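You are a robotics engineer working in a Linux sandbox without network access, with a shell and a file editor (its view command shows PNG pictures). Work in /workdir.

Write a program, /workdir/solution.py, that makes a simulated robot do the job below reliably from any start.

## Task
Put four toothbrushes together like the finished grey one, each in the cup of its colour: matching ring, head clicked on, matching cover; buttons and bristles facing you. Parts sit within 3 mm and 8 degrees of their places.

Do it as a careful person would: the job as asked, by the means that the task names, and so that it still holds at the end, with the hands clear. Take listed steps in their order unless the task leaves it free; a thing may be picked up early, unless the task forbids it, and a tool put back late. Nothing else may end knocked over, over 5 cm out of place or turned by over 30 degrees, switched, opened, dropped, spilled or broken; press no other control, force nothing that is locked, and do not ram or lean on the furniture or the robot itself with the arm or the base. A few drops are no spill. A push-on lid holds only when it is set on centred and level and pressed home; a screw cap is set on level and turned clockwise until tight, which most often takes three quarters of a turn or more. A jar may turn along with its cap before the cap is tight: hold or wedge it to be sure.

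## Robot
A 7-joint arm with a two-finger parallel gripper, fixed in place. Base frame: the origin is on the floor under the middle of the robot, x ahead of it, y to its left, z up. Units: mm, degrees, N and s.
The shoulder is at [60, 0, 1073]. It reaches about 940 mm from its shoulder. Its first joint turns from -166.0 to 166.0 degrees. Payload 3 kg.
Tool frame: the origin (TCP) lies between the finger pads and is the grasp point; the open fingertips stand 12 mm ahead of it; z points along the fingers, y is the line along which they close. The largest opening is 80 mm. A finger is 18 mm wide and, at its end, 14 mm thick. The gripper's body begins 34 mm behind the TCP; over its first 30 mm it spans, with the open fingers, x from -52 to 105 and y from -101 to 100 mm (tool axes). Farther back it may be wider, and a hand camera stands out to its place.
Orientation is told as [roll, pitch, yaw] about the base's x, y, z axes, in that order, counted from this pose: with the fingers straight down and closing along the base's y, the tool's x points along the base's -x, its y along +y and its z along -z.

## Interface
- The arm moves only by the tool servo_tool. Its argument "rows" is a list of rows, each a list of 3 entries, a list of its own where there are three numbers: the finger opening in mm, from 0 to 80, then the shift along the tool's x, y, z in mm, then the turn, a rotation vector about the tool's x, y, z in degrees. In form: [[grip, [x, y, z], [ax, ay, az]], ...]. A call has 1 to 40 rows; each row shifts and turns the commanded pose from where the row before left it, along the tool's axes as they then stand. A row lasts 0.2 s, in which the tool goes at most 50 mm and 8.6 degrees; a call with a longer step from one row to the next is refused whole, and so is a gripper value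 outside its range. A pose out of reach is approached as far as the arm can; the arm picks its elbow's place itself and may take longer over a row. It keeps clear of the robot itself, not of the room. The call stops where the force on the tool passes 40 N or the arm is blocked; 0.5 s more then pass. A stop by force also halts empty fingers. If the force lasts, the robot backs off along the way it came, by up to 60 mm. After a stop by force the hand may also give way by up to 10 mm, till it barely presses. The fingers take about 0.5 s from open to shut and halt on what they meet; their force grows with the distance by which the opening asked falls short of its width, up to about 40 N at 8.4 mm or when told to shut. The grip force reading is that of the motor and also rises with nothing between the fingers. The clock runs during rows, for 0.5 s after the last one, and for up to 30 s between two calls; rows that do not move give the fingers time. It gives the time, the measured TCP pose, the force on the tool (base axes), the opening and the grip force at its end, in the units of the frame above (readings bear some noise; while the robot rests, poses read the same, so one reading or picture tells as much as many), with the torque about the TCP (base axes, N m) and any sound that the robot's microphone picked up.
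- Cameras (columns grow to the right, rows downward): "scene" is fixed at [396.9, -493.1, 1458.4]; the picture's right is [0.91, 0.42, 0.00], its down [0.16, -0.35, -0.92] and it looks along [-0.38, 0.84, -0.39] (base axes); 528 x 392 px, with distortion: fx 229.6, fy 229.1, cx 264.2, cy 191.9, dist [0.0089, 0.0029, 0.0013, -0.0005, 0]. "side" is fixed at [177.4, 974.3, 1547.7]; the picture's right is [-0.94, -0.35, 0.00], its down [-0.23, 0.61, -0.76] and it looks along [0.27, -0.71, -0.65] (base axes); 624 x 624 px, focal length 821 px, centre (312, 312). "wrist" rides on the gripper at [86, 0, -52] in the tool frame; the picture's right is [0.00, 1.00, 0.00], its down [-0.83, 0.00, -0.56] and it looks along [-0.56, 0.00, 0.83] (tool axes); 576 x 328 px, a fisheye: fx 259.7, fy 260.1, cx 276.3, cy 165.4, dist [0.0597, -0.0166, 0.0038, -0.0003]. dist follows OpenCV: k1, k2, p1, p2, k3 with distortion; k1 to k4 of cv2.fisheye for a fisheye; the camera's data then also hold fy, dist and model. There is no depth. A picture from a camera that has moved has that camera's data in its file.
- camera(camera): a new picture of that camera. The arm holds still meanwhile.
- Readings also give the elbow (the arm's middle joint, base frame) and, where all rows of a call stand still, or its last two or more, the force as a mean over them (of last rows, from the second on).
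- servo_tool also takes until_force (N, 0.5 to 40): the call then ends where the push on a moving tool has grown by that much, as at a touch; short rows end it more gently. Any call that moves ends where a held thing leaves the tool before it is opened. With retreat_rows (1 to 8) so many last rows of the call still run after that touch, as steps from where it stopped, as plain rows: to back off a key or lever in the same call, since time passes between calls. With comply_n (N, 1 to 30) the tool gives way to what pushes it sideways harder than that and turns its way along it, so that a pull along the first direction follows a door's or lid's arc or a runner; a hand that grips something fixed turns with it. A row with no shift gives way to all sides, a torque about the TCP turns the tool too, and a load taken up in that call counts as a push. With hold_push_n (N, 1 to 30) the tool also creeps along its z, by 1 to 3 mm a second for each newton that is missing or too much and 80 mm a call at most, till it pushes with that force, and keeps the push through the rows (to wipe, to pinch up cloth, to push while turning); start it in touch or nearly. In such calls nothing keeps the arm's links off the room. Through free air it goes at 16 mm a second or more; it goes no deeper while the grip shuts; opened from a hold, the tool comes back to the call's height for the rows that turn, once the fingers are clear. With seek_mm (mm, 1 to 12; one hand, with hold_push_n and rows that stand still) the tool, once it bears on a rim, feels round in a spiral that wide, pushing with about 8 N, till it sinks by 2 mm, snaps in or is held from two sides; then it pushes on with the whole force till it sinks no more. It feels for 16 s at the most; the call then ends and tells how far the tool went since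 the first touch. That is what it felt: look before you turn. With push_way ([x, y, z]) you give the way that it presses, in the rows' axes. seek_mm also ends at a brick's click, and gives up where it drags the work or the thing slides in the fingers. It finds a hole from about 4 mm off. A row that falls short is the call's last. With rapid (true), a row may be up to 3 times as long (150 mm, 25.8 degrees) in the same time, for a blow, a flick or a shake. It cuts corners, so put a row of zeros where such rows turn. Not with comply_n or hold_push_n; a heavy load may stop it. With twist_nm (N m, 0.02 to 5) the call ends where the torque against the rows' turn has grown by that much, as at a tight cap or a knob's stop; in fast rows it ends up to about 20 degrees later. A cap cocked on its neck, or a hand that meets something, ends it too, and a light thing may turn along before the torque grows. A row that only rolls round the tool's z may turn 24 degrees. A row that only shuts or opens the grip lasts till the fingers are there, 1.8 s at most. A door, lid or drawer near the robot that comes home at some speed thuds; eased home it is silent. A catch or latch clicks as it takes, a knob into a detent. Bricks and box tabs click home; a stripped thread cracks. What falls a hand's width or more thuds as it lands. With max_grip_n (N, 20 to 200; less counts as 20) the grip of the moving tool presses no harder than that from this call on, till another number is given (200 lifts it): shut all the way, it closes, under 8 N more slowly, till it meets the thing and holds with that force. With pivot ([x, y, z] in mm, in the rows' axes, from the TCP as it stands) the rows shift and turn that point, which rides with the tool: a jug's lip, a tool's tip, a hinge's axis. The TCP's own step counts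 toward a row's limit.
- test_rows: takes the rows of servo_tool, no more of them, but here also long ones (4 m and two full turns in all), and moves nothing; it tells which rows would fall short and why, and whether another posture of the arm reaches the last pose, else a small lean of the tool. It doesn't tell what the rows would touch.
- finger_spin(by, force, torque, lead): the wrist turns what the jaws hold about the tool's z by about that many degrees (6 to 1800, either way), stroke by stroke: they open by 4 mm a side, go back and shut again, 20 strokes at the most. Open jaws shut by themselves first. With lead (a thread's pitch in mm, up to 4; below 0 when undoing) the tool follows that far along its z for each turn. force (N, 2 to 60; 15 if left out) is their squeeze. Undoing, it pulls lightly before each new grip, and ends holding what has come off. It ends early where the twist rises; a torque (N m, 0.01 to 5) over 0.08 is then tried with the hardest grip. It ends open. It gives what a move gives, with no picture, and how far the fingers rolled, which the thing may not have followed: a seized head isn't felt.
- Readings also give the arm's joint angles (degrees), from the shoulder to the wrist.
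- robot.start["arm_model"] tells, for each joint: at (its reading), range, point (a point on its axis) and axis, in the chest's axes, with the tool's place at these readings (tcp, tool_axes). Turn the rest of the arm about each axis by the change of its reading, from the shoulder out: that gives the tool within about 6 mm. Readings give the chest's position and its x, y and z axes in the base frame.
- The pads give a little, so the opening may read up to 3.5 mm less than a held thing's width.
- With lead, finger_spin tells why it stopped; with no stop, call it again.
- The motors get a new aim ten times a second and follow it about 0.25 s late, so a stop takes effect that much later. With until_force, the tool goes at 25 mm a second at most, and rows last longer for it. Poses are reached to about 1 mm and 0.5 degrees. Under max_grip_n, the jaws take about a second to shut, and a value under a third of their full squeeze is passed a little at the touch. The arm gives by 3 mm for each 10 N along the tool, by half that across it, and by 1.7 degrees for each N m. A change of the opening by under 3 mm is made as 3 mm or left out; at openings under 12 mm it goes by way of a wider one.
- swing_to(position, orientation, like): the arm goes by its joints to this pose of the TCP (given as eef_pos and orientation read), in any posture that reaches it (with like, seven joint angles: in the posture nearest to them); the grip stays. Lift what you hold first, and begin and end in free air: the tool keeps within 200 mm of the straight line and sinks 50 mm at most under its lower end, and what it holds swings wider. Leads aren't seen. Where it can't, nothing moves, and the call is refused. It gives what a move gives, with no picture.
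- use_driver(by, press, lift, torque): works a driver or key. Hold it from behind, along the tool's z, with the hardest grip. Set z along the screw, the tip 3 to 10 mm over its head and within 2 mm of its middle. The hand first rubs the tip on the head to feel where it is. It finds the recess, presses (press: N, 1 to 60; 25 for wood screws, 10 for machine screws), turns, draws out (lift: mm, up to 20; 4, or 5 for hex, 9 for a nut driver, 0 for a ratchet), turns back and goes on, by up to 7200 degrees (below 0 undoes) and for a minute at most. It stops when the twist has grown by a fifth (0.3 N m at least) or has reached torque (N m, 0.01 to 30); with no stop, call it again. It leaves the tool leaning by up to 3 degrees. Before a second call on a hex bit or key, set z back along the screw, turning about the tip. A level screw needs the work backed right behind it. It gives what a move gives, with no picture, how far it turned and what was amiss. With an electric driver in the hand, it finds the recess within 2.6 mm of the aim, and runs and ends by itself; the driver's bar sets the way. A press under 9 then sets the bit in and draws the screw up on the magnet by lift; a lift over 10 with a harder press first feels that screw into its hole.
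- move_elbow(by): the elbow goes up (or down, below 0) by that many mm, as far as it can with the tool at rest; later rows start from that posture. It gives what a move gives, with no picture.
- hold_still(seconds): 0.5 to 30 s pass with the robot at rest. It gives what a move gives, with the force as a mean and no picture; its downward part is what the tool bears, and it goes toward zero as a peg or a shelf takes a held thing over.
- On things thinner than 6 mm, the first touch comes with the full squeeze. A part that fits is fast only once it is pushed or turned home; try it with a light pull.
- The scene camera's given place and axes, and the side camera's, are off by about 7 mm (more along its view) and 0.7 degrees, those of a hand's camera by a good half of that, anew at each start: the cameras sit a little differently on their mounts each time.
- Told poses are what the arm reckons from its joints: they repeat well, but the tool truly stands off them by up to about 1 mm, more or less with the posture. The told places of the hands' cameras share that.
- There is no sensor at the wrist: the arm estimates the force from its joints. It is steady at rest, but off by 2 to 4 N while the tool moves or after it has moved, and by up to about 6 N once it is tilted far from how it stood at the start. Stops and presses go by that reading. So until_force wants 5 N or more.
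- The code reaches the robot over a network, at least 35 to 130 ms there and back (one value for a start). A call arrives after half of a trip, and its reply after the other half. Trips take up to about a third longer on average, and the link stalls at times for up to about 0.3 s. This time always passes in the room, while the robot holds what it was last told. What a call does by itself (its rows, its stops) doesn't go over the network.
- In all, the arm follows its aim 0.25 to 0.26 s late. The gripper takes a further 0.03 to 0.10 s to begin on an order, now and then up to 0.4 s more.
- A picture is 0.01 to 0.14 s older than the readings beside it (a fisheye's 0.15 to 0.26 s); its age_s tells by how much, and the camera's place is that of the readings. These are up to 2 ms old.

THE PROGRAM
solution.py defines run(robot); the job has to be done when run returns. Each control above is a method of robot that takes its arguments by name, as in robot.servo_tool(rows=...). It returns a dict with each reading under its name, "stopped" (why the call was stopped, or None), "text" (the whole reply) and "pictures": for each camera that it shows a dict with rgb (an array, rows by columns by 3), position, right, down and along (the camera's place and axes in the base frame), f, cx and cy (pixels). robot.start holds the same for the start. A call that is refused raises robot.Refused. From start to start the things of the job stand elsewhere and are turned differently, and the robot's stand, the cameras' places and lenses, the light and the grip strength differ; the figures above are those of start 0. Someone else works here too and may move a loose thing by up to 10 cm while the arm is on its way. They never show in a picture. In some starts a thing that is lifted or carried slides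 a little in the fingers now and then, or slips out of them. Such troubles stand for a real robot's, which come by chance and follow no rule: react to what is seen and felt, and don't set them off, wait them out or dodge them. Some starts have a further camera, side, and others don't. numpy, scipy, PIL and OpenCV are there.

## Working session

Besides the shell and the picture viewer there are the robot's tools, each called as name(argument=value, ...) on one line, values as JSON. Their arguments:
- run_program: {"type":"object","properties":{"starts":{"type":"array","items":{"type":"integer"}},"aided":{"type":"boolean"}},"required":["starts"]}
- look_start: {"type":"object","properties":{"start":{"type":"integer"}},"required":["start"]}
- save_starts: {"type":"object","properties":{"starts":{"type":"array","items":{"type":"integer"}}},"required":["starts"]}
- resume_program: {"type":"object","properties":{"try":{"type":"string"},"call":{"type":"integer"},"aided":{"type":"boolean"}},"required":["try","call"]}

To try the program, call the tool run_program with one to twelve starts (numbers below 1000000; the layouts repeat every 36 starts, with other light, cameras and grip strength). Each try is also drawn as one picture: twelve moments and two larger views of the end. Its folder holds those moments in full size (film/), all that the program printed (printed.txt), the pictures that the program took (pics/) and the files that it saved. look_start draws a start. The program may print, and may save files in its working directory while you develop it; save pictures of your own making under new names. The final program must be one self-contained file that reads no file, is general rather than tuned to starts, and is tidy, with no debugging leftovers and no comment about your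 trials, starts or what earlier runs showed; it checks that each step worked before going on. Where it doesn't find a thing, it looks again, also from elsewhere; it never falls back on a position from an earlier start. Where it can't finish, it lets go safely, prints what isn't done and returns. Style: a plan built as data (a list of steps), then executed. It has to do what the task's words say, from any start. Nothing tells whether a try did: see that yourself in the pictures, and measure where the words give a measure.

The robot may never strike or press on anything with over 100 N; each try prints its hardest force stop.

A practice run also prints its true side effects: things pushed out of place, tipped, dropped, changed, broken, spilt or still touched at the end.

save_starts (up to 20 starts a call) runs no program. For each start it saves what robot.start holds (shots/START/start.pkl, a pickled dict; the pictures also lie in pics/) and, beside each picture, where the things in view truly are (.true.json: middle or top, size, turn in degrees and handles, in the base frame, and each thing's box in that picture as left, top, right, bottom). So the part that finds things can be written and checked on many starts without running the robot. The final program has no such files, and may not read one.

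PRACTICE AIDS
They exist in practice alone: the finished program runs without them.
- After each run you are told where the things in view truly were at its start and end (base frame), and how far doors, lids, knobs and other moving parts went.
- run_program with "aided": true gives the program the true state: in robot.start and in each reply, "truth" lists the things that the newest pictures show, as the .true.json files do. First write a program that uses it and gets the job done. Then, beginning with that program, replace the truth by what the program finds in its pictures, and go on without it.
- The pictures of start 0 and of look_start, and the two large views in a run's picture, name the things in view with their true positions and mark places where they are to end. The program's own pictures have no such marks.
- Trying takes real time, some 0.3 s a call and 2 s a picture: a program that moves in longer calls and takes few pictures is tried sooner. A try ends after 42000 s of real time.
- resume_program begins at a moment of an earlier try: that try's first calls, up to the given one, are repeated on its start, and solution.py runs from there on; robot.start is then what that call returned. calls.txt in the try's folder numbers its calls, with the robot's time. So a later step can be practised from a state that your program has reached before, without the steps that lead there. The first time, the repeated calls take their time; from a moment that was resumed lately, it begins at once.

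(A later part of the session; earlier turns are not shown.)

```bash
cd /workdir; cat > summ.py <<'E'
import pickle,json,glob
import numpy as np
for s in range(36):
    d=pickle.load(open(f'shots/{s}/start.pkl','rb'))
    th={}
    for f in glob.glob(f'shots/{s}/pics/*.true.json'):
        for t in json.load(open(f))['things']:
            th[(t['name'],tuple(t['centre']))]=t
    print('==',s,d['eef_pos'],d['orientation'],d['chest position'],d['joint angles'],list(d['pictures']), {k:(v['rgb'].shape[:2],v['f']) for k,v in d['pictures'].items()})
    for n in sorted(set(k[0] for k in th)):
        print('  ',n,[ (list(map(int,t['centre'])),int(t['yaw']),t['tilt']) for k,t in sorted(th.items()) if k[0]==n], set(tuple(t['size']) for k,t in th.items() if k[0]==n))
E
python3 summ.py
```

```text
== 0 [68.0, 436.0, 1138.3] [-0.1, 0.0, 0.1] [0.1, 0.0, 1072.8] [64.5, -23.6, 21.4, 131.4, 8.9, 71.1, 81.2] ['scene', 'wrist', 'side'] {'scene': ((392, 528), 229.6), 'wrist': ((328, 576), 259.7), 'side': ((624, 624), 821.3)}
   bristle cover [([291, 465, 874], 68, 0), ([447, 329, 874], -87, 0), ([572, 529, 874], 83, 0), ([600, 478, 874], 116, 0)] {(18.0, 21.0, 29.0)}
   brush head [([350, 617, 910], -45, 0), ([389, 577, 910], -45, 0), ([429, 538, 910], -45, 0), ([468, 498, 910], -45, 0)] {(14.0, 19.0, 84.0)}
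   marker ring [([259, 501, 864], 136, 0), ([288, 530, 872], -20, 0), ([338, 438, 864], -66, 0), ([496, 605, 864], -107, 0)] {(19.0, 19.0, 9.0)}
   toothbrush handle [([388, 655, 950], -45, 0), ([428, 616, 950], -45, 0), ([467, 576, 950], -45, 0), ([507, 537, 950], -45, 0)] {(27.0, 27.0, 165.0)}
== 1 [373.4, 189.1, 1152.0] [0.0, 0.1, 0.0] [0.0, -0.0, 1073.0] [27.3, -35.1, 3.1, 140.0, 1.9, 75.1, 29.4] ['scene', 'wrist', 'side'] {'scene': ((392, 528), 197.6), 'wrist': ((328, 576), 259.7), 'side': ((624, 624), 817.5)}
   bristle cover [([267, 494, 882], 33, 0), ([304, 475, 882], 122, 0), ([414, 301, 874], 92, 0), ([511, 409, 873], -104, 92)] {(18.0, 21.0, 29.0)}
   brush head [([350, 546, 910], -45, 0), ([389, 507, 910], -45, 0), ([429, 467, 910], -45, 0), ([468, 427, 910], -45, 0)] {(14.0, 19.0, 84.0)}
   marker ring [([299, 413, 864], 89, 0), ([397, 429, 872], -40, 0), ([517, 511, 864], -134, 0), ([621, 366, 864], 142, 0)] {(19.0, 19.0, 9.0)}
   toothbrush handle [([388, 585, 950], -45, 0), ([428, 545, 950], -45, 0), ([467, 506, 950], -45, 0), ([507, 466, 950], -45, 0)] {(27.0, 27.0, 165.0)}
== 2 [284.5, 397.1, 1145.7] [0.0, 0.0, 0.0] [-0.0, -0.0, 1073.0] [58.6, -18.5, 1.6, 127.4, 0.5, 71.1, 60.0] ['scene', 'wrist', 'side'] {'scene': ((392, 528), 246.9), 'wrist': ((328, 576), 259.7), 'side': ((624, 624), 775.3)}
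   bristle cover [([344, 347, 874], -131, 0), ([395, 308, 870], -69, 90), ([509, 212, 874], -62, 0), ([628, 402, 874], 73, 0)] {(18.0, 21.0, 29.0)}
   brush head [([385, 511, 910], -45, 0), ([424, 471, 910], -45, 0), ([464, 432, 910], -45, 0), ([504, 392, 910], -45, 0)] {(14.0, 19.0, 84.0)}
   marker ring [([330, 472, 872], -126, 0), ([410, 402, 872], 4, 0), ([468, 324, 872], -180, 0), ([486, 243, 864], 57, 0)] {(19.0, 19.0, 9.0)}
   toothbrush handle [([423, 550, 950], -45, 0), ([463, 510, 950], -45, 0), ([503, 470, 950], -45, 0), ([542, 431, 950], -45, 0)] {(27.0, 27.0, 165.0)}
== 3 [272.0, 378.3, 1157.4] [0.1, -0.1, 0.0] [0.0, -0.1, 1072.8] [67.1, -22.9, -5.5, 129.6, -2.3, 73.1, 62.7] ['scene', 'wrist', 'side'] {'scene': ((392, 528), 220.9), 'wrist': ((328, 576), 259.7), 'side': ((624, 624), 773.9)}
   bristle cover [([292, 454, 882], 160, 0), ([306, 385, 874], 72, 0), ([349, 350, 874], -98, 0), ([407, 307, 874], -110, 0)] {(18.0, 21.0, 29.0)}
   brush head [([366, 548, 910], -45, 0), ([405, 509, 910], -45, 0), ([445, 469, 910], -45, 0), ([485, 430, 910], -45, 0)] {(14.0, 19.0, 84.0)}
   marker ring [([258, 500, 864], -176, 0), ([401, 421, 872], -150, 0), ([526, 211, 864], 101, 0), ([652, 371, 864], 60, 0)] {(19.0, 19.0, 9.0)}
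   toothbrush handle [([404, 587, 950], -45, 0), ([444, 547, 950], -45, 0), ([484, 508, 950], -45, 0), ([523, 468, 950], -45, 0)] {(27.0, 27.0, 165.0)}
== 4 [116.7, 479.2, 1195.8] [0.1, 0.0, 0.1] [0.0, 0.2, 1072.8] [72.3, -14.6, 9.7, 116.0, 2.5, 78.3, 81.1] ['scene', 'wrist', 'side'] {'scene': ((392, 528), 237.0), 'wrist': ((328, 576), 259.7), 'side': ((624, 624), 704.2)}
   bristle cover [([290, 629, 869], -155, 90), ([302, 398, 874], 153, 0), ([439, 309, 874], 103, 0), ([580, 425, 874], 136, 0)] {(18.0, 21.0, 29.0)}
   brush head [([323, 584, 910], -45, 0), ([362, 544, 910], -45, 0), ([402, 505, 910], -45, 0), ([441, 465, 910], -45, 0)] {(14.0, 19.0, 84.0)}
   marker ring [([223, 492, 864], 161, 0), ([320, 471, 872], -92, 0), ([394, 324, 864], -79, 0), ([468, 245, 864], 11, 0)] {(19.0, 19.0, 9.0)}
   toothbrush handle [([362, 623, 950], -45, 0), ([401, 583, 950], -45, 0), ([440, 543, 950], -45, 0), ([480, 503, 950], -45, 0)] {(27.0, 27.0, 165.0)}
== 5 [304.7, 377.8, 1146.5] [0.0, 0.0, 0.0] [0.0, -0.3, 1073.2] [55.6, -19.6, 1.3, 128.3, 0.5, 71.3, 56.7] ['scene', 'wrist', 'side'] {'scene': ((392, 528), 238.5), 'wrist': ((328, 576), 259.7), 'side': ((624, 624), 814.9)}
   bristle cover [([358, 330, 874], -66, 0), ([401, 443, 882], 32, 0), ([433, 351, 882], -33, 0), ([674, 328, 874], 169, 0)] {(18.0, 21.0, 29.0)}
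   brush head [([433, 477, 910], -43, 0), ([474, 439, 910], -43, 0), ([515, 400, 910], -43, 0), ([556, 362, 910], -43, 0)] {(14.0, 19.0, 84.0)}
   marker ring [([397, 388, 872], -25, 0), ([462, 400, 872], 12, 0), ([519, 239, 864], -75, 0), ([562, 189, 864], 180, 0)] {(19.0, 19.0, 9.0)}
   toothbrush handle [([470, 517, 950], -43, 0), ([511, 478, 950], -43, 0), ([552, 440, 950], -43, 0), ([593, 402, 950], -43, 0)] {(27.0, 27.0, 165.0)}
== 6 [382.4, 121.6, 1130.9] [-0.1, 0.0, 0.0] [-0.1, 0.1, 1073.0] [18.6, -39.0, 1.7, 145.9, 1.1, 73.1, 19.6] ['scene', 'wrist', 'side'] {'scene': ((392, 528), 200.0), 'wrist': ((328, 576), 259.7), 'side': ((624, 624), 806.8)}
   bristle cover [([394, 455, 874], -65, 0), ([461, 441, 882], -14, 0), ([605, 312, 874], 148, 0), ([653, 221, 874], 138, 0)] {(18.0, 21.0, 29.0)}
   brush head [([491, 546, 910], -45, 0), ([531, 507, 910], -45, 0), ([570, 467, 910], -45, 0), ([610, 427, 910], -45, 0)] {(14.0, 19.0, 84.0)}
   marker ring [([445, 385, 864], -85, 0), ([499, 350, 864], -2, 0), ([582, 273, 864], 66, 0), ([716, 417, 864], 54, 0)] {(19.0, 19.0, 9.0)}
   toothbrush handle [([530, 585, 950], -45, 0), ([569, 545, 950], -45, 0), ([609, 506, 950], -45, 0), ([648, 466, 950], -45, 0)] {(27.0, 27.0, 165.0)}
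== 7 [260.9, 377.3, 1150.5] [0.0, 0.0, 0.1] [-0.1, -0.1, 1073.0] [81.3, -24.8, -16.6, 131.3, -7.2, 72.7, 68.2] ['scene', 'wrist', 'side'] {'scene': ((392, 528), 228.5), 'wrist': ((328, 576), 259.7), 'side': ((624, 624), 681.3)}
   bristle cover [([370, 459, 874], 51, 0), ([403, 436, 874], -38, 0), ([428, 474, 882], 136, 0), ([595, 546, 874], 12, 0)] {(18.0, 21.0, 29.0)}
   brush head [([381, 661, 910], -42, 0), ([423, 624, 910], -42, 0), ([465, 587, 910], -42, 0), ([507, 549, 910], -42, 0)] {(14.0, 19.0, 84.0)}
   marker ring [([298, 539, 864], 84, 0), ([324, 507, 864], 115, 0), ([455, 378, 864], 105, 0), ([486, 419, 864], 4, 0)] {(19.0, 19.0, 9.0)}
   toothbrush handle [([418, 702, 950], -42, 0), ([459, 665, 950], -42, 0), ([501, 627, 950], -42, 0), ([543, 590, 950], -42, 0)] {(27.0, 27.0, 165.0)}
== 8 [454.1, 148.1, 1192.0] [0.0, 0.0, 0.0] [-0.1, -0.2, 1073.0] [17.4, -25.2, 2.6, 126.5, 1.2, 78.6, 19.5] ['scene', 'wrist', 'side'] {'scene': ((392, 528), 207.1), 'wrist': ((328, 576), 259.7), 'side': ((624, 624), 708.1)}
   bristle cover [([303, 626, 874], 140, 0), ([337, 549, 882], -102, 0), ([479, 450, 869], -4, 90), ([597, 505, 874], 21, 0)] {(18.0, 21.0, 29.0)}
   brush head [([350, 617, 910], -45, 0), ([389, 577, 910], -45, 0), ([429, 538, 910], -45, 0), ([468, 498, 910], -45, 0)] {(14.0, 19.0, 84.0)}
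   marker ring [([259, 561, 872], -87, 0), ([330, 491, 872], 118, 0), ([453, 357, 864], -149, 0), ([472, 312, 864], 103, 0)] {(19.0, 19.0, 9.0)}
   toothbrush handle [([388, 655, 950], -45, 0), ([428, 616, 950], -45, 0), ([467, 576, 950], -45, 0), ([507, 537, 950], -45, 0)] {(27.0, 27.0, 165.0)}
== 9 [425.1, 272.6, 1103.5] [0.0, 0.0, 0.0] [0.0, 0.0, 1073.2] [35.4, -17.3, 1.2, 132.5, 0.4, 64.8, 36.4] ['scene', 'wrist', 'side'] {'scene': ((392, 528), 224.6), 'wrist': ((328, 576), 259.7), 'side': ((624, 624), 776.7)}
   bristle cover [([246, 570, 874], -64, 0), ([415, 305, 874], 116, 0), ([465, 281, 874], 109, 0), ([566, 413, 874], 116, 0)] {(18.0, 21.0, 29.0)}
   brush head [([314, 582, 910], -45, 0), ([354, 542, 910], -45, 0), ([393, 503, 910], -45, 0), ([433, 463, 910], -45, 0)] {(14.0, 19.0, 84.0)}
   marker ring [([240, 446, 864], 17, 0), ([296, 400, 864], 3, 0), ([403, 433, 872], -73, 0), ([495, 468, 864], 142, 0)] {(19.0, 19.0, 9.0)}
   toothbrush handle [([353, 620, 950], -45, 0), ([392, 581, 950], -45, 0), ([432, 541, 950], -45, 0), ([471, 502, 950], -45, 0)] {(27.0, 27.0, 165.0)}
== 10 [495.5, 215.4, 1176.5] [0.0, 0.0, 0.0] [0.0, 0.1, 1073.0] [25.4, -13.7, 0.8, 118.1, 0.2, 75.6, 26.1] ['scene', 'wrist', 'side'] {'scene': ((392, 528), 204.8), 'wrist': ((328, 576), 259.7), 'side': ((624, 624), 687.1)}
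   bristle cover [([359, 526, 882], 50, 0), ([400, 436, 882], 134, 0), ([483, 320, 874], 41, 0), ([495, 421, 882], 30, 0)] {(18.0, 21.0, 29.0)}
   brush head [([385, 582, 910], -45, 0), ([425, 542, 910], -45, 0), ([464, 502, 910], -45, 0), ([504, 463, 910], -45, 0)] {(14.0, 19.0, 84.0)}
   marker ring [([268, 496, 864], 116, 0), ([426, 325, 864], 30, 0), ([456, 438, 872], -166, 0), ([681, 405, 864], 20, 0)] {(19.0, 19.0, 9.0)}
   toothbrush handle [([424, 620, 950], -45, 0), ([463, 581, 950], -45, 0), ([503, 541, 950], -45, 0), ([542, 501, 950], -45, 0)] {(27.0, 27.0, 165.0)}
== 11 [176.6, 487.6, 1197.3] [0.0, 0.0, -0.1] [0.0, -0.0, 1073.1] [75.1, -11.0, 1.3, 112.3, 0.3, 78.7, 76.4] ['scene', 'wrist', 'side'] {'scene': ((392, 528), 271.1), 'wrist': ((328, 576), 259.7), 'side': ((624, 624), 804.0)}
   bristle cover [([316, 513, 882], -45, 0), ([347, 357, 878], -84, 18), ([431, 318, 870], -150, 90), ([570, 422, 874], -15, 0)] {(18.0, 21.0, 29.0)}
   brush head [([350, 546, 910], -45, 0), ([389, 507, 910], -45, 0), ([429, 467, 910], -45, 0), ([468, 427, 910], -45, 0)] {(14.0, 19.0, 84.0)}
   marker ring [([317, 402, 869], -26, 41), ([361, 477, 872], 161, 0), ([407, 423, 872], -108, 0), ([455, 238, 864], 85, 0)] {(19.0, 19.0, 9.0)}
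   toothbrush handle [([388, 585, 950], -45, 0), ([428, 545, 950], -45, 0), ([467, 506, 950], -45, 0), ([507, 466, 950], -45, 0)] {(27.0, 27.0, 165.0)}
== 12 [328.4, 399.5, 1209.8] [0.0, -0.1, 0.1] [-0.0, -0.1, 1073.1] [54.4, -14.5, 1.5, 114.1, 0.3, 80.3, 55.7] ['scene', 'wrist', 'side'] {'scene': ((392, 528), 242.5), 'wrist': ((328, 576), 259.7), 'side': ((624, 624), 836.3)}
   bristle cover [([205, 431, 874], 103, 0), ([247, 366, 874], -176, 0), ([355, 407, 882], 19, 0), ([397, 238, 874], -47, 0)] {(18.0, 21.0, 29.0)}
   brush head [([314, 511, 910], -45, 0), ([354, 471, 910], -45, 0), ([393, 432, 910], -45, 0), ([433, 392, 910], -45, 0)] {(14.0, 19.0, 84.0)}
   marker ring [([322, 367, 872], 76, 0), ([462, 226, 864], -107, 0), ([534, 382, 864], 38, 0), ([586, 368, 864], 72, 0)] {(19.0, 19.0, 9.0)}
   toothbrush handle [([353, 550, 950], -45, 0), ([392, 510, 950], -45, 0), ([432, 470, 950], -45, 0), ([471, 431, 950], -45, 0)] {(27.0, 27.0, 165.0)}
== 13 [381.1, -1.1, 1170.3] [0.1, 0.0, -0.1] [-0.1, 0.1, 1073.0] [1.9, -43.8, -1.6, 143.2, -1.0, 80.7, 1.0] ['scene', 'wrist', 'side'] {'scene': ((392, 528), 224.9), 'wrist': ((328, 576), 259.7), 'side': ((624, 624), 755.4)}
   bristle cover [([405, 299, 874], -42, 0), ([440, 334, 882], 27, 0), ([468, 278, 874], 17, 0), ([623, 365, 874], 129, 0)] {(18.0, 21.0, 29.0)}
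   brush head [([385, 523, 910], -44, 0), ([425, 484, 910], -44, 0), ([466, 446, 910], -44, 0), ([506, 407, 910], -44, 0)] {(14.0, 19.0, 84.0)}
   marker ring [([301, 400, 864], 128, 0), ([380, 378, 872], -179, 0), ([543, 222, 864], 156, 0), ([545, 383, 864], -47, 0)] {(19.0, 19.0, 9.0)}
   toothbrush handle [([423, 562, 950], -44, 0), ([463, 524, 950], -44, 0), ([504, 485, 950], -44, 0), ([544, 446, 950], -44, 0)] {(27.0, 27.0, 165.0)}
== 14 [56.7, 446.7, 1185.9] [0.0, 0.0, -0.1] [0.1, 0.0, 1073.2] [62.2, -22.8, 23.8, 123.3, 9.2, 77.9, 82.4] ['scene', 'wrist', 'side'] {'scene': ((392, 528), 272.8), 'wrist': ((328, 576), 259.7), 'side': ((624, 624), 751.2)}
   bristle cover [([532, 444, 882], -65, 0), ([600, 310, 874], 138, 0), ([720, 429, 874], -156, 0), ([782, 389, 874], 165, 0)] {(18.0, 21.0, 29.0)}
   brush head [([456, 582, 910], -45, 0), ([495, 542, 910], -45, 0), ([535, 502, 910], -45, 0), ([575, 463, 910], -45, 0)] {(14.0, 19.0, 84.0)}
   marker ring [([323, 501, 864], -69, 0), ([388, 570, 864], -120, 0), ([424, 453, 872], -16, 0), ([555, 317, 864], 157, 0)] {(19.0, 19.0, 9.0)}
   toothbrush handle [([494, 620, 950], -45, 0), ([534, 581, 950], -45, 0), ([573, 541, 950], -45, 0), ([613, 501, 950], -45, 0)] {(27.0, 27.0, 165.0)}
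== 15 [487.9, 139.2, 1156.6] [0.1, 0.0, 0.1] [0.0, 0.0, 1072.9] [16.2, -19.8, 1.5, 127.0, 0.6, 72.8, 17.4] ['scene', 'wrist', 'side'] {'scene': ((392, 528), 252.4), 'wrist': ((328, 576), 259.7), 'side': ((624, 624), 701.4)}
   bristle cover [([390, 531, 882], 161, 0), ([487, 498, 882], -50, 0), ([579, 301, 874], -97, 0), ([690, 435, 874], -141, 0)] {(18.0, 21.0, 29.0)}
   brush head [([467, 587, 910], -44, 0), ([507, 548, 910], -44, 0), ([548, 509, 910], -44, 0), ([588, 470, 910], -44, 0)] {(14.0, 19.0, 84.0)}
   marker ring [([395, 441, 864], -23, 0), ([416, 579, 870], 79, 44), ([528, 321, 864], 126, 0), ([613, 240, 864], -113, 0)] {(19.0, 19.0, 9.0)}
   toothbrush handle [([505, 626, 950], -44, 0), ([545, 587, 950], -44, 0), ([585, 548, 950], -44, 0), ([626, 510, 950], -44, 0)] {(27.0, 27.0, 165.0)}
== 16 [227.4, 489.8, 1183.4] [0.0, 0.0, 0.0] [0.1, 0.0, 1073.1] [70.6, -8.2, 0.5, 111.4, 0.1, 76.8, 71.0] ['scene', 'wrist', 'side'] {'scene': ((392, 528), 272.7), 'wrist': ((328, 576), 259.7), 'side': ((624, 624), 695.5)}
   bristle cover [([312, 634, 874], 27, 0), ([344, 419, 874], -33, 0), ([351, 547, 882], -5, 0), ([429, 390, 874], 29, 0)] {(18.0, 21.0, 29.0)}
   brush head [([350, 617, 910], -45, 0), ([389, 577, 910], -45, 0), ([429, 538, 910], -45, 0), ([468, 498, 910], -45, 0)] {(14.0, 19.0, 84.0)}
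   marker ring [([270, 594, 864], 36, 0), ([332, 496, 872], 85, 0), ([388, 456, 872], 128, 0), ([463, 351, 864], -47, 0)] {(19.0, 19.0, 9.0)}
   toothbrush handle [([388, 655, 950], -45, 0), ([428, 616, 950], -45, 0), ([467, 576, 950], -45, 0), ([507, 537, 950], -45, 0)] {(27.0, 27.0, 165.0)}
== 17 [374.0, 133.5, 1120.6] [0.0, 0.0, 0.0] [0.0, -0.0, 1073.0] [24.0, -39.5, -0.8, 147.8, -0.6, 71.7, 23.5] ['scene', 'wrist', 'side'] {'scene': ((392, 528), 270.0), 'wrist': ((328, 576), 259.7), 'side': ((624, 624), 849.1)}
   bristle cover [([346, 275, 869], 37, 90), ([444, 179, 874], 147, 0), ([604, 321, 874], -121, 0), ([681, 262, 874], 79, 0)] {(18.0, 21.0, 29.0)}
   brush head [([385, 440, 910], -45, 0), ([424, 401, 910], -45, 0), ([464, 361, 910], -45, 0), ([504, 322, 910], -45, 0)] {(14.0, 19.0, 84.0)}
   marker ring [([392, 238, 864], -87, 0), ([406, 325, 872], 59, 0), ([469, 287, 872], 78, 0), ([641, 295, 864], -103, 0)] {(19.0, 19.0, 9.0)}
   toothbrush handle [([423, 479, 950], -45, 0), ([463, 439, 950], -45, 0), ([503, 400, 950], -45, 0), ([542, 360, 950], -45, 0)] {(27.0, 27.0, 165.0)}
== 18 [286.5, 258.2, 1188.1] [0.0, 0.0, 0.0] [0.0, -0.0, 1072.9] [51.5, -39.4, -2.1, 137.7, -1.3, 81.6, 50.1] ['scene', 'wrist', 'side'] {'scene': ((392, 528), 206.3), 'wrist': ((328, 576), 259.7), 'side': ((624, 624), 754.4)}
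   bristle cover [([288, 542, 874], 167, 0), ([301, 453, 882], -50, 0), ([314, 373, 874], -110, 0), ([516, 226, 874], -177, 0)] {(18.0, 21.0, 29.0)}
   brush head [([349, 546, 910], -45, 0), ([389, 507, 910], -45, 0), ([429, 467, 910], -45, 0), ([468, 428, 910], -45, 0)] {(14.0, 19.0, 84.0)}
   marker ring [([407, 440, 872], -44, 0), ([456, 380, 872], -106, 0), ([484, 281, 864], 142, 0), ([517, 511, 864], -145, 0)] {(19.0, 19.0, 9.0)}
   toothbrush handle [([388, 585, 950], -45, 0), ([428, 545, 950], -45, 0), ([467, 506, 950], -45, 0), ([507, 466, 950], -45, 0)] {(27.0, 27.0, 165.0)}
== 19 [368.9, 401.5, 1164.0] [0.0, 0.0, 0.0] [-0.1, -0.0, 1072.8] [51.4, -9.9, 0.9, 116.0, 0.2, 73.9, 52.3] ['scene', 'wrist', 'side'] {'scene': ((392, 528), 226.6), 'wrist': ((328, 576), 259.7), 'side': ((624, 624), 754.7)}
   bristle cover [([399, 426, 874], -57, 0), ([665, 213, 874], 150, 0), ([770, 392, 874], 122, 0), ([795, 352, 874], -25, 0)] {(18.0, 21.0, 29.0)}
   brush head [([491, 546, 910], -45, 0), ([531, 507, 910], -45, 0), ([570, 467, 910], -45, 0), ([610, 427, 910], -45, 0)] {(14.0, 19.0, 84.0)}
   marker ring [([464, 520, 872], 120, 0), ([488, 365, 864], 46, 0), ([520, 342, 870], -45, 44), ([569, 397, 872], 120, 0)] {(19.0, 19.0, 9.0)}
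   toothbrush handle [([530, 585, 950], -45, 0), ([569, 545, 950], -45, 0), ([609, 506, 950], -45, 0), ([648, 466, 950], -45, 0)] {(27.0, 27.0, 165.0)}
== 20 [311.7, 267.6, 1204.4] [0.0, -0.1, 0.1] [-0.2, 0.1, 1072.9] [40.6, -34.9, 4.6, 132.2, 2.6, 82.5, 44.0] ['scene', 'wrist', 'side'] {'scene': ((392, 528), 223.5), 'wrist': ((328, 576), 259.7), 'side': ((624, 624), 811.3)}
   bristle cover [([395, 504, 882], -45, 0), ([564, 524, 874], -120, 0), ([606, 457, 874], -64, 0), ([643, 430, 874], 99, 0)] {(18.0, 21.0, 29.0)}
   brush head [([350, 617, 910], -45, 0), ([389, 577, 910], -45, 0), ([429, 538, 910], -45, 0), ([468, 498, 910], -45, 0)] {(14.0, 19.0, 84.0)}
   marker ring [([317, 466, 864], -36, 0), ([333, 658, 864], -165, 0), ([431, 367, 864], -3, 0), ([489, 350, 864], 164, 0)] {(19.0, 19.0, 9.0)}
   toothbrush handle [([388, 655, 950], -45, 0), ([428, 616, 950], -45, 0), ([467, 576, 950], -45, 0), ([507, 537, 950], -45, 0)] {(27.0, 27.0, 165.0)}
== 21 [433.3, 209.4, 1211.3] [0.0, 0.0, 0.0] [0.1, 0.0, 1072.9] [25.4, -23.9, 3.2, 122.6, 1.3, 81.2, 28.1] ['scene', 'wrist', 'side'] {'scene': ((392, 528), 233.6), 'wrist': ((328, 576), 259.7), 'side': ((624, 624), 857.2)}
   bristle cover [([212, 467, 874], -166, 0), ([310, 399, 882], -18, 0), ([329, 299, 874], 58, 0), ([335, 593, 877], -163, 23)] {(18.0, 21.0, 29.0)}
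   brush head [([314, 511, 910], -45, 0), ([354, 471, 910], -45, 0), ([394, 432, 910], -45, 0), ([433, 392, 910], -45, 0)] {(14.0, 19.0, 84.0)}
   marker ring [([195, 424, 864], -2, 0), ([261, 356, 864], -165, 0), ([385, 264, 864], -15, 0), ([465, 214, 864], -166, 0)] {(19.0, 19.0, 9.0)}
   toothbrush handle [([353, 549, 950], -45, 0), ([392, 510, 950], -45, 0), ([432, 470, 950], -45, 0), ([472, 431, 950], -45, 0)] {(27.0, 27.0, 165.0)}
== 22 [415.0, 125.2, 1186.9] [0.0, 0.0, 0.0] [-0.3, -0.1, 1073.2] [15.0, -33.3, 3.5, 133.7, 1.9, 79.5, 17.5] ['scene', 'wrist', 'side'] {'scene': ((392, 528), 229.0), 'wrist': ((328, 576), 259.7), 'side': ((624, 624), 778.1)}
   bristle cover [([301, 322, 874], 19, 0), ([429, 273, 874], 7, 0), ([465, 210, 874], -137, 0), ([561, 388, 874], 15, 0)] {(18.0, 21.0, 29.0)}
   brush head [([314, 511, 910], -45, 0), ([354, 471, 910], -45, 0), ([394, 432, 910], -45, 0), ([433, 392, 910], -45, 0)] {(14.0, 19.0, 84.0)}
   marker ring [([192, 443, 864], 95, 0), ([255, 358, 864], 10, 0), ([272, 483, 872], 163, 0), ([344, 390, 872], 102, 0)] {(19.0, 19.0, 9.0)}
   toothbrush handle [([353, 549, 950], -45, 0), ([392, 510, 950], -45, 0), ([432, 470, 950], -45, 0), ([472, 431, 950], -45, 0)] {(27.0, 27.0, 165.0)}
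== 23 [-3.2, 415.1, 1142.9] [-0.1, 0.0, 0.0] [-0.1, -0.0, 1073.0] [57.2, -31.1, 34.8, 132.9, 17.8, 74.3, 83.0] ['scene', 'wrist', 'side'] {'scene': ((392, 528), 217.9), 'wrist': ((328, 576), 259.7), 'side': ((624, 624), 743.1)}
   bristle cover [([277, 549, 882], 14, 0), ([285, 416, 874], -71, 0), ([323, 374, 874], 174, 0), ([350, 334, 874], -77, 0)] {(18.0, 21.0, 29.0)}
   brush head [([314, 582, 910], -45, 0), ([354, 542, 910], -45, 0), ([393, 503, 910], -45, 0), ([433, 463, 910], -45, 0)] {(14.0, 19.0, 84.0)}
   marker ring [([216, 474, 864], 71, 0), ([300, 516, 872], 84, 0), ([431, 296, 864], -98, 0), ([576, 425, 864], -71, 0)] {(19.0, 19.0, 9.0)}
   toothbrush handle [([353, 620, 950], -45, 0), ([392, 581, 950], -45, 0), ([432, 541, 950], -45, 0), ([471, 502, 950], -45, 0)] {(27.0, 27.0, 165.0)}
== 24 [298.5, 382.4, 1146.5] [-0.1, 0.0, 0.0] [0.1, 0.0, 1073.1] [56.5, -19.4, 1.3, 128.1, 0.5, 71.4, 57.6] ['scene', 'wrist', 'side'] {'scene': ((392, 528), 273.3), 'wrist': ((328, 576), 259.7), 'side': ((624, 624), 790.9)}
   bristle cover [([329, 487, 869], -46, 90), ([454, 638, 874], 102, 0), ([651, 477, 874], 30, 0), ([725, 409, 874], -63, 0)] {(18.0, 21.0, 29.0)}
   brush head [([456, 582, 910], -45, 0), ([495, 542, 910], -45, 0), ([535, 502, 910], -45, 0), ([575, 463, 910], -45, 0)] {(14.0, 19.0, 84.0)}
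   marker ring [([479, 464, 872], -125, 0), ([491, 414, 872], 65, 0), ([536, 324, 864], 143, 0), ([627, 247, 864], 134, 0)] {(19.0, 19.0, 9.0)}
   toothbrush handle [([494, 620, 950], -45, 0), ([534, 581, 950], -45, 0), ([573, 541, 950], -45, 0), ([613, 501, 950], -45, 0)] {(27.0, 27.0, 165.0)}
== 25 [280.9, 277.3, 1211.1] [0.1, 0.0, 0.1] [0.1, -0.0, 1073.0] [48.9, -37.0, 1.8, 132.8, 1.1, 84.1, 50.2] ['scene', 'wrist', 'side'] {'scene': ((392, 528), 254.7), 'wrist': ((328, 576), 259.7), 'side': ((624, 624), 852.5)}
   bristle cover [([376, 327, 874], -144, 0), ([401, 298, 874], -170, 0), ([555, 176, 874], -52, 0), ([585, 352, 874], -134, 0)] {(18.0, 21.0, 29.0)}
   brush head [([420, 476, 910], -45, 0), ([460, 436, 910], -45, 0), ([499, 397, 910], -45, 0), ([539, 357, 910], -45, 0)] {(14.0, 19.0, 84.0)}
   marker ring [([350, 362, 864], -85, 0), ([404, 404, 872], 168, 0), ([435, 271, 864], 170, 0), ([712, 286, 864], -121, 0)] {(19.0, 19.0, 9.0)}
   toothbrush handle [([459, 514, 950], -45, 0), ([498, 475, 950], -45, 0), ([538, 435, 950], -45, 0), ([578, 396, 950], -45, 0)] {(27.0, 27.0, 165.0)}
== 26 [71.0, 533.8, 1154.0] [0.0, 0.0, 0.0] [-0.0, 0.0, 1073.0] [72.3, -5.2, 15.8, 112.0, 1.5, 73.0, 87.6] ['scene', 'wrist', 'side'] {'scene': ((392, 528), 203.4), 'wrist': ((328, 576), 259.7), 'side': ((624, 624), 665.7)}
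   bristle cover [([382, 389, 874], -138, 0), ([535, 365, 870], 41, 90), ([581, 519, 874], -134, 0), ([716, 378, 874], 97, 0)] {(18.0, 21.0, 29.0)}
   brush head [([420, 546, 910], -45, 0), ([460, 507, 910], -45, 0), ([499, 467, 910], -45, 0), ([539, 428, 910], -45, 0)] {(14.0, 19.0, 84.0)}
   marker ring [([349, 429, 864], 86, 0), ([415, 345, 864], -82, 0), ([436, 479, 872], 69, 0), ([484, 383, 872], -148, 0)] {(19.0, 19.0, 9.0)}
   toothbrush handle [([459, 585, 950], -45, 0), ([498, 545, 950], -45, 0), ([538, 506, 950], -45, 0), ([578, 466, 950], -45, 0)] {(27.0, 27.0, 165.0)}
== 27 [235.5, 429.4, 1171.9] [0.0, 0.0, 0.0] [-0.1, 0.1, 1072.9] [73.1, -17.6, -4.7, 122.6, -1.5, 74.9, 68.9] ['scene', 'wrist', 'side'] {'scene': ((392, 528), 271.7), 'wrist': ((328, 576), 259.7), 'side': ((624, 624), 653.4)}
   bristle cover [([407, 437, 882], 20, 0), ([426, 337, 874], -164, 0), ([487, 424, 882], 28, 0), ([640, 445, 874], 131, 0)] {(18.0, 21.0, 29.0)}
   brush head [([428, 551, 910], -46, 0), ([467, 510, 910], -46, 0), ([506, 470, 910], -46, 0), ([545, 430, 910], -46, 0)] {(14.0, 19.0, 84.0)}
   marker ring [([318, 440, 864], -121, 0), ([394, 569, 864], 130, 0), ([438, 622, 864], -106, 0), ([515, 287, 864], -153, 0)] {(19.0, 19.0, 9.0)}
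   toothbrush handle [([467, 588, 950], -46, 0), ([506, 548, 950], -46, 0), ([545, 508, 950], -46, 0), ([584, 468, 950], -46, 0)] {(27.0, 27.0, 165.0)}
== 28 [377.0, -9.0, 1158.8] [0.0, 0.0, 0.0] [0.1, -0.0, 1073.0] [2.3, -44.8, -3.0, 145.3, -2.2, 79.4, 0.6] ['scene', 'wrist', 'side'] {'scene': ((392, 528), 274.9), 'wrist': ((328, 576), 259.7), 'side': ((624, 624), 857.2)}
   bristle cover [([371, 487, 877], -96, 24), ([405, 282, 874], -88, 0), ([576, 152, 874], 153, 0), ([644, 356, 874], -167, 0)] {(18.0, 21.0, 29.0)}
   brush head [([420, 476, 910], -45, 0), ([460, 436, 910], -45, 0), ([499, 397, 910], -45, 0), ([539, 357, 910], -45, 0)] {(14.0, 19.0, 84.0)}
   marker ring [([323, 394, 869], -5, 31), ([338, 444, 864], -11, 0), ([373, 337, 864], 117, 0), ([550, 197, 864], -18, 0)] {(19.0, 19.0, 9.0)}
   toothbrush handle [([459, 514, 950], -45, 0), ([498, 475, 950], -45, 0), ([538, 435, 950], -45, 0), ([578, 396, 950], -45, 0)] {(27.0, 27.0, 165.0)}
== 29 [166.3, 421.8, 1155.6] [0.0, 0.0, 0.0] [0.0, 0.1, 1072.8] [73.6, -22.4, 1.9, 129.5, 0.7, 72.9, 75.2] ['scene', 'wrist', 'side'] {'scene': ((392, 528), 276.8), 'wrist': ((328, 576), 259.7), 'side': ((624, 624), 822.0)}
   bristle cover [([207, 532, 874], 10, 0), ([230, 459, 874], 136, 0), ([524, 479, 874], 84, 0), ([603, 398, 874], 91, 0)] {(18.0, 21.0, 29.0)}
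   brush head [([314, 582, 910], -45, 0), ([354, 542, 910], -45, 0), ([393, 503, 910], -45, 0), ([433, 463, 910], -45, 0)] {(14.0, 19.0, 84.0)}
   marker ring [([283, 514, 872], -127, 0), ([313, 415, 872], -46, 0), ([424, 316, 864], -26, 0), ([457, 269, 864], 34, 0)] {(19.0, 19.0, 9.0)}
   toothbrush handle [([353, 620, 950], -45, 0), ([392, 581, 950], -45, 0), ([432, 541, 950], -45, 0), ([471, 502, 950], -45, 0)] {(27.0, 27.0, 165.0)}
== 30 [86.7, 407.0, 1148.4] [0.0, 0.0, 0.0] [0.0, -0.0, 1072.7] [70.0, -28.1, 13.8, 134.5, 6.7, 73.0, 80.3] ['scene', 'wrist', 'side'] {'scene': ((392, 528), 224.7), 'wrist': ((328, 576), 259.7), 'side': ((624, 624), 751.5)}
   bristle cover [([284, 421, 874], -136, 0), ([377, 558, 874], 41, 0), ([378, 375, 882], 175, 0), ([438, 378, 882], -166, 0)] {(18.0, 21.0, 29.0)}
   brush head [([385, 511, 910], -45, 0), ([425, 471, 910], -45, 0), ([464, 432, 910], -45, 0), ([504, 392, 910], -45, 0)] {(14.0, 19.0, 84.0)}
   marker ring [([316, 499, 864], 25, 0), ([356, 331, 864], 32, 0), ([454, 318, 872], -174, 0), ([650, 345, 864], -5, 0)] {(19.0, 19.0, 9.0)}
   toothbrush handle [([424, 549, 950], -45, 0), ([463, 510, 950], -45, 0), ([503, 470, 950], -45, 0), ([542, 431, 950], -45, 0)] {(27.0, 27.0, 165.0)}
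== 31 [42.1, 502.7, 1136.9] [0.0, 0.0, 0.0] [-0.1, 0.1, 1073.0] [51.6, -12.9, 37.4, 120.1, 8.3, 70.4, 85.5] ['scene', 'wrist', 'side'] {'scene': ((392, 528), 223.2), 'wrist': ((328, 576), 259.7), 'side': ((624, 624), 715.3)}
   bristle cover [([266, 508, 874], -153, 0), ([374, 472, 882], -5, 0), ([388, 377, 874], -82, 0), ([426, 485, 882], -168, 0)] {(18.0, 21.0, 29.0)}
   brush head [([350, 617, 910], -45, 0), ([389, 577, 910], -45, 0), ([429, 538, 910], -45, 0), ([468, 498, 910], -45, 0)] {(14.0, 19.0, 84.0)}
   marker ring [([307, 628, 864], -105, 0), ([363, 554, 872], 97, 0), ([475, 332, 864], 171, 0), ([520, 309, 864], -46, 0)] {(19.0, 19.0, 9.0)}
   toothbrush handle [([388, 655, 950], -45, 0), ([428, 616, 950], -45, 0), ([467, 576, 950], -45, 0), ([507, 537, 950], -45, 0)] {(27.0, 27.0, 165.0)}
== 32 [254.6, 376.7, 1170.9] [0.1, 0.0, 0.0] [-0.0, 0.2, 1073.1] [74.3, -25.0, -9.8, 129.2, -4.2, 75.5, 66.4] ['scene', 'wrist', 'side'] {'scene': ((392, 528), 261.2), 'wrist': ((328, 576), 259.7), 'side': ((624, 624), 675.0)}
   bristle cover [([312, 519, 874], 11, 0), ([346, 570, 882], -112, 0), ([528, 366, 874], 100, 0), ([650, 502, 874], -36, 0)] {(18.0, 21.0, 29.0)}
   brush head [([420, 617, 910], -45, 0), ([460, 578, 910], -45, 0), ([499, 538, 910], -45, 0), ([539, 498, 910], -45, 0)] {(14.0, 19.0, 84.0)}
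   marker ring [([391, 437, 864], 29, 0), ([451, 535, 872], -36, 0), ([470, 373, 864], 54, 0), ([493, 483, 872], 114, 0)] {(19.0, 19.0, 9.0)}
   toothbrush handle [([459, 656, 950], -45, 0), ([498, 616, 950], -45, 0), ([538, 577, 950], -45, 0), ([577, 537, 950], -45, 0)] {(27.0, 27.0, 165.0)}
== 33 [37.4, 547.4, 1147.5] [0.0, 0.0, 0.0] [0.0, 0.1, 1073.0] [85.7, -2.5, 6.5, 110.1, 0.3, 72.4, 92.2] ['scene', 'wrist', 'side'] {'scene': ((392, 528), 212.3), 'wrist': ((328, 576), 259.7), 'side': ((624, 624), 726.9)}
   bristle cover [([349, 480, 874], -160, 0), ([380, 542, 882], -43, 0), ([424, 482, 882], 42, 0), ([491, 342, 874], 55, 0)] {(18.0, 21.0, 29.0)}
   brush head [([420, 617, 910], -45, 0), ([460, 577, 910], -45, 0), ([500, 538, 910], -45, 0), ([539, 498, 910], -45, 0)] {(14.0, 19.0, 84.0)}
   marker ring [([311, 519, 864], -158, 0), ([491, 479, 872], -5, 0), ([586, 320, 864], -78, 0), ([688, 482, 864], 141, 0)] {(19.0, 19.0, 9.0)}
   toothbrush handle [([459, 655, 950], -45, 0), ([499, 616, 950], -45, 0), ([538, 576, 950], -45, 0), ([578, 537, 950], -45, 0)] {(27.0, 27.0, 165.0)}
== 34 [456.7, 40.5, 1184.1] [0.1, -0.1, -0.1] [0.0, 0.1, 1072.8] [2.3, -29.3, 2.9, 131.1, 1.5, 78.1, 4.6] ['scene', 'wrist', 'side'] {'scene': ((392, 528), 197.4), 'wrist': ((328, 576), 259.7), 'side': ((624, 624), 857.2)}
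   bristle cover [([395, 431, 874], 26, 0), ([414, 486, 882], 102, 0), ([467, 357, 874], -30, 0), ([552, 308, 874], -90, 0)] {(18.0, 21.0, 29.0)}
   brush head [([456, 582, 910], -45, 0), ([495, 542, 910], -45, 0), ([535, 502, 910], -45, 0), ([575, 463, 910], -45, 0)] {(14.0, 19.0, 84.0)}
   marker ring [([356, 533, 869], -128, 90), ([414, 552, 872], 10, 0), ([587, 276, 864], 70, 0), ([699, 471, 864], -118, 0)] {(19.0, 19.0, 9.0)}
   toothbrush handle [([494, 620, 950], -45, 0), ([534, 581, 950], -45, 0), ([573, 541, 950], -45, 0), ([613, 501, 950], -45, 0)] {(27.0, 27.0, 165.0)}
== 35 [53.7, 534.2, 1108.3] [0.0, 0.1, 0.1] [-0.2, -0.0, 1073.1] [74.7, -3.9, 15.6, 117.4, 1.2, 66.4, 89.7] ['scene', 'wrist', 'side'] {'scene': ((392, 528), 207.0), 'wrist': ((328, 576), 259.7), 'side': ((624, 624), 805.6)}
   bristle cover [([384, 465, 874], -75, 0), ([413, 500, 882], -39, 0), ([581, 333, 874], -92, 0), ([683, 459, 874], 117, 0)] {(18.0, 21.0, 29.0)}
   brush head [([420, 617, 910], -45, 0), ([460, 578, 910], -45, 0), ([499, 538, 910], -45, 0), ([539, 498, 910], -45, 0)] {(14.0, 19.0, 84.0)}
   marker ring [([327, 548, 872], -112, 0), ([440, 432, 872], 28, 0), ([539, 366, 864], 141, 0), ([564, 270, 864], 40, 0)] {(19.0, 19.0, 9.0)}
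   toothbrush handle [([459, 656, 950], -45, 0), ([498, 616, 950], -45, 0), ([538, 577, 950], -45, 0), ([577, 537, 950], -45, 0)] {(27.0, 27.0, 165.0)}
```

```bash
cd /workdir; mkdir -p v; cat > crop.py <<'E'
import sys
from PIL import Image
f,l,t,r,b,s,o=sys.argv[1:8]
im=Image.open(f).crop((int(l),int(t),int(r),int(b)))
im.resize((int(im.width*float(s)),int(im.height*float(s))),Image.BICUBIC).save(o)
E
python3 crop.py shots/0/pics/000_side.png 60 100 460 624 2.5 v/a.png
python3 - <<'E'
from PIL import Image
for k in range(3):
    W=Image.new('RGB',(4*500,3*500))
    for i in range(12):
        W.paste(Image.open(f'shots/{k*12+i}/pics/000_side.png').resize((500,500)),((i%4)*500,(i//4)*500))
    W.save(f'v/side{k}.png')
E
```

```text
(no output)
```

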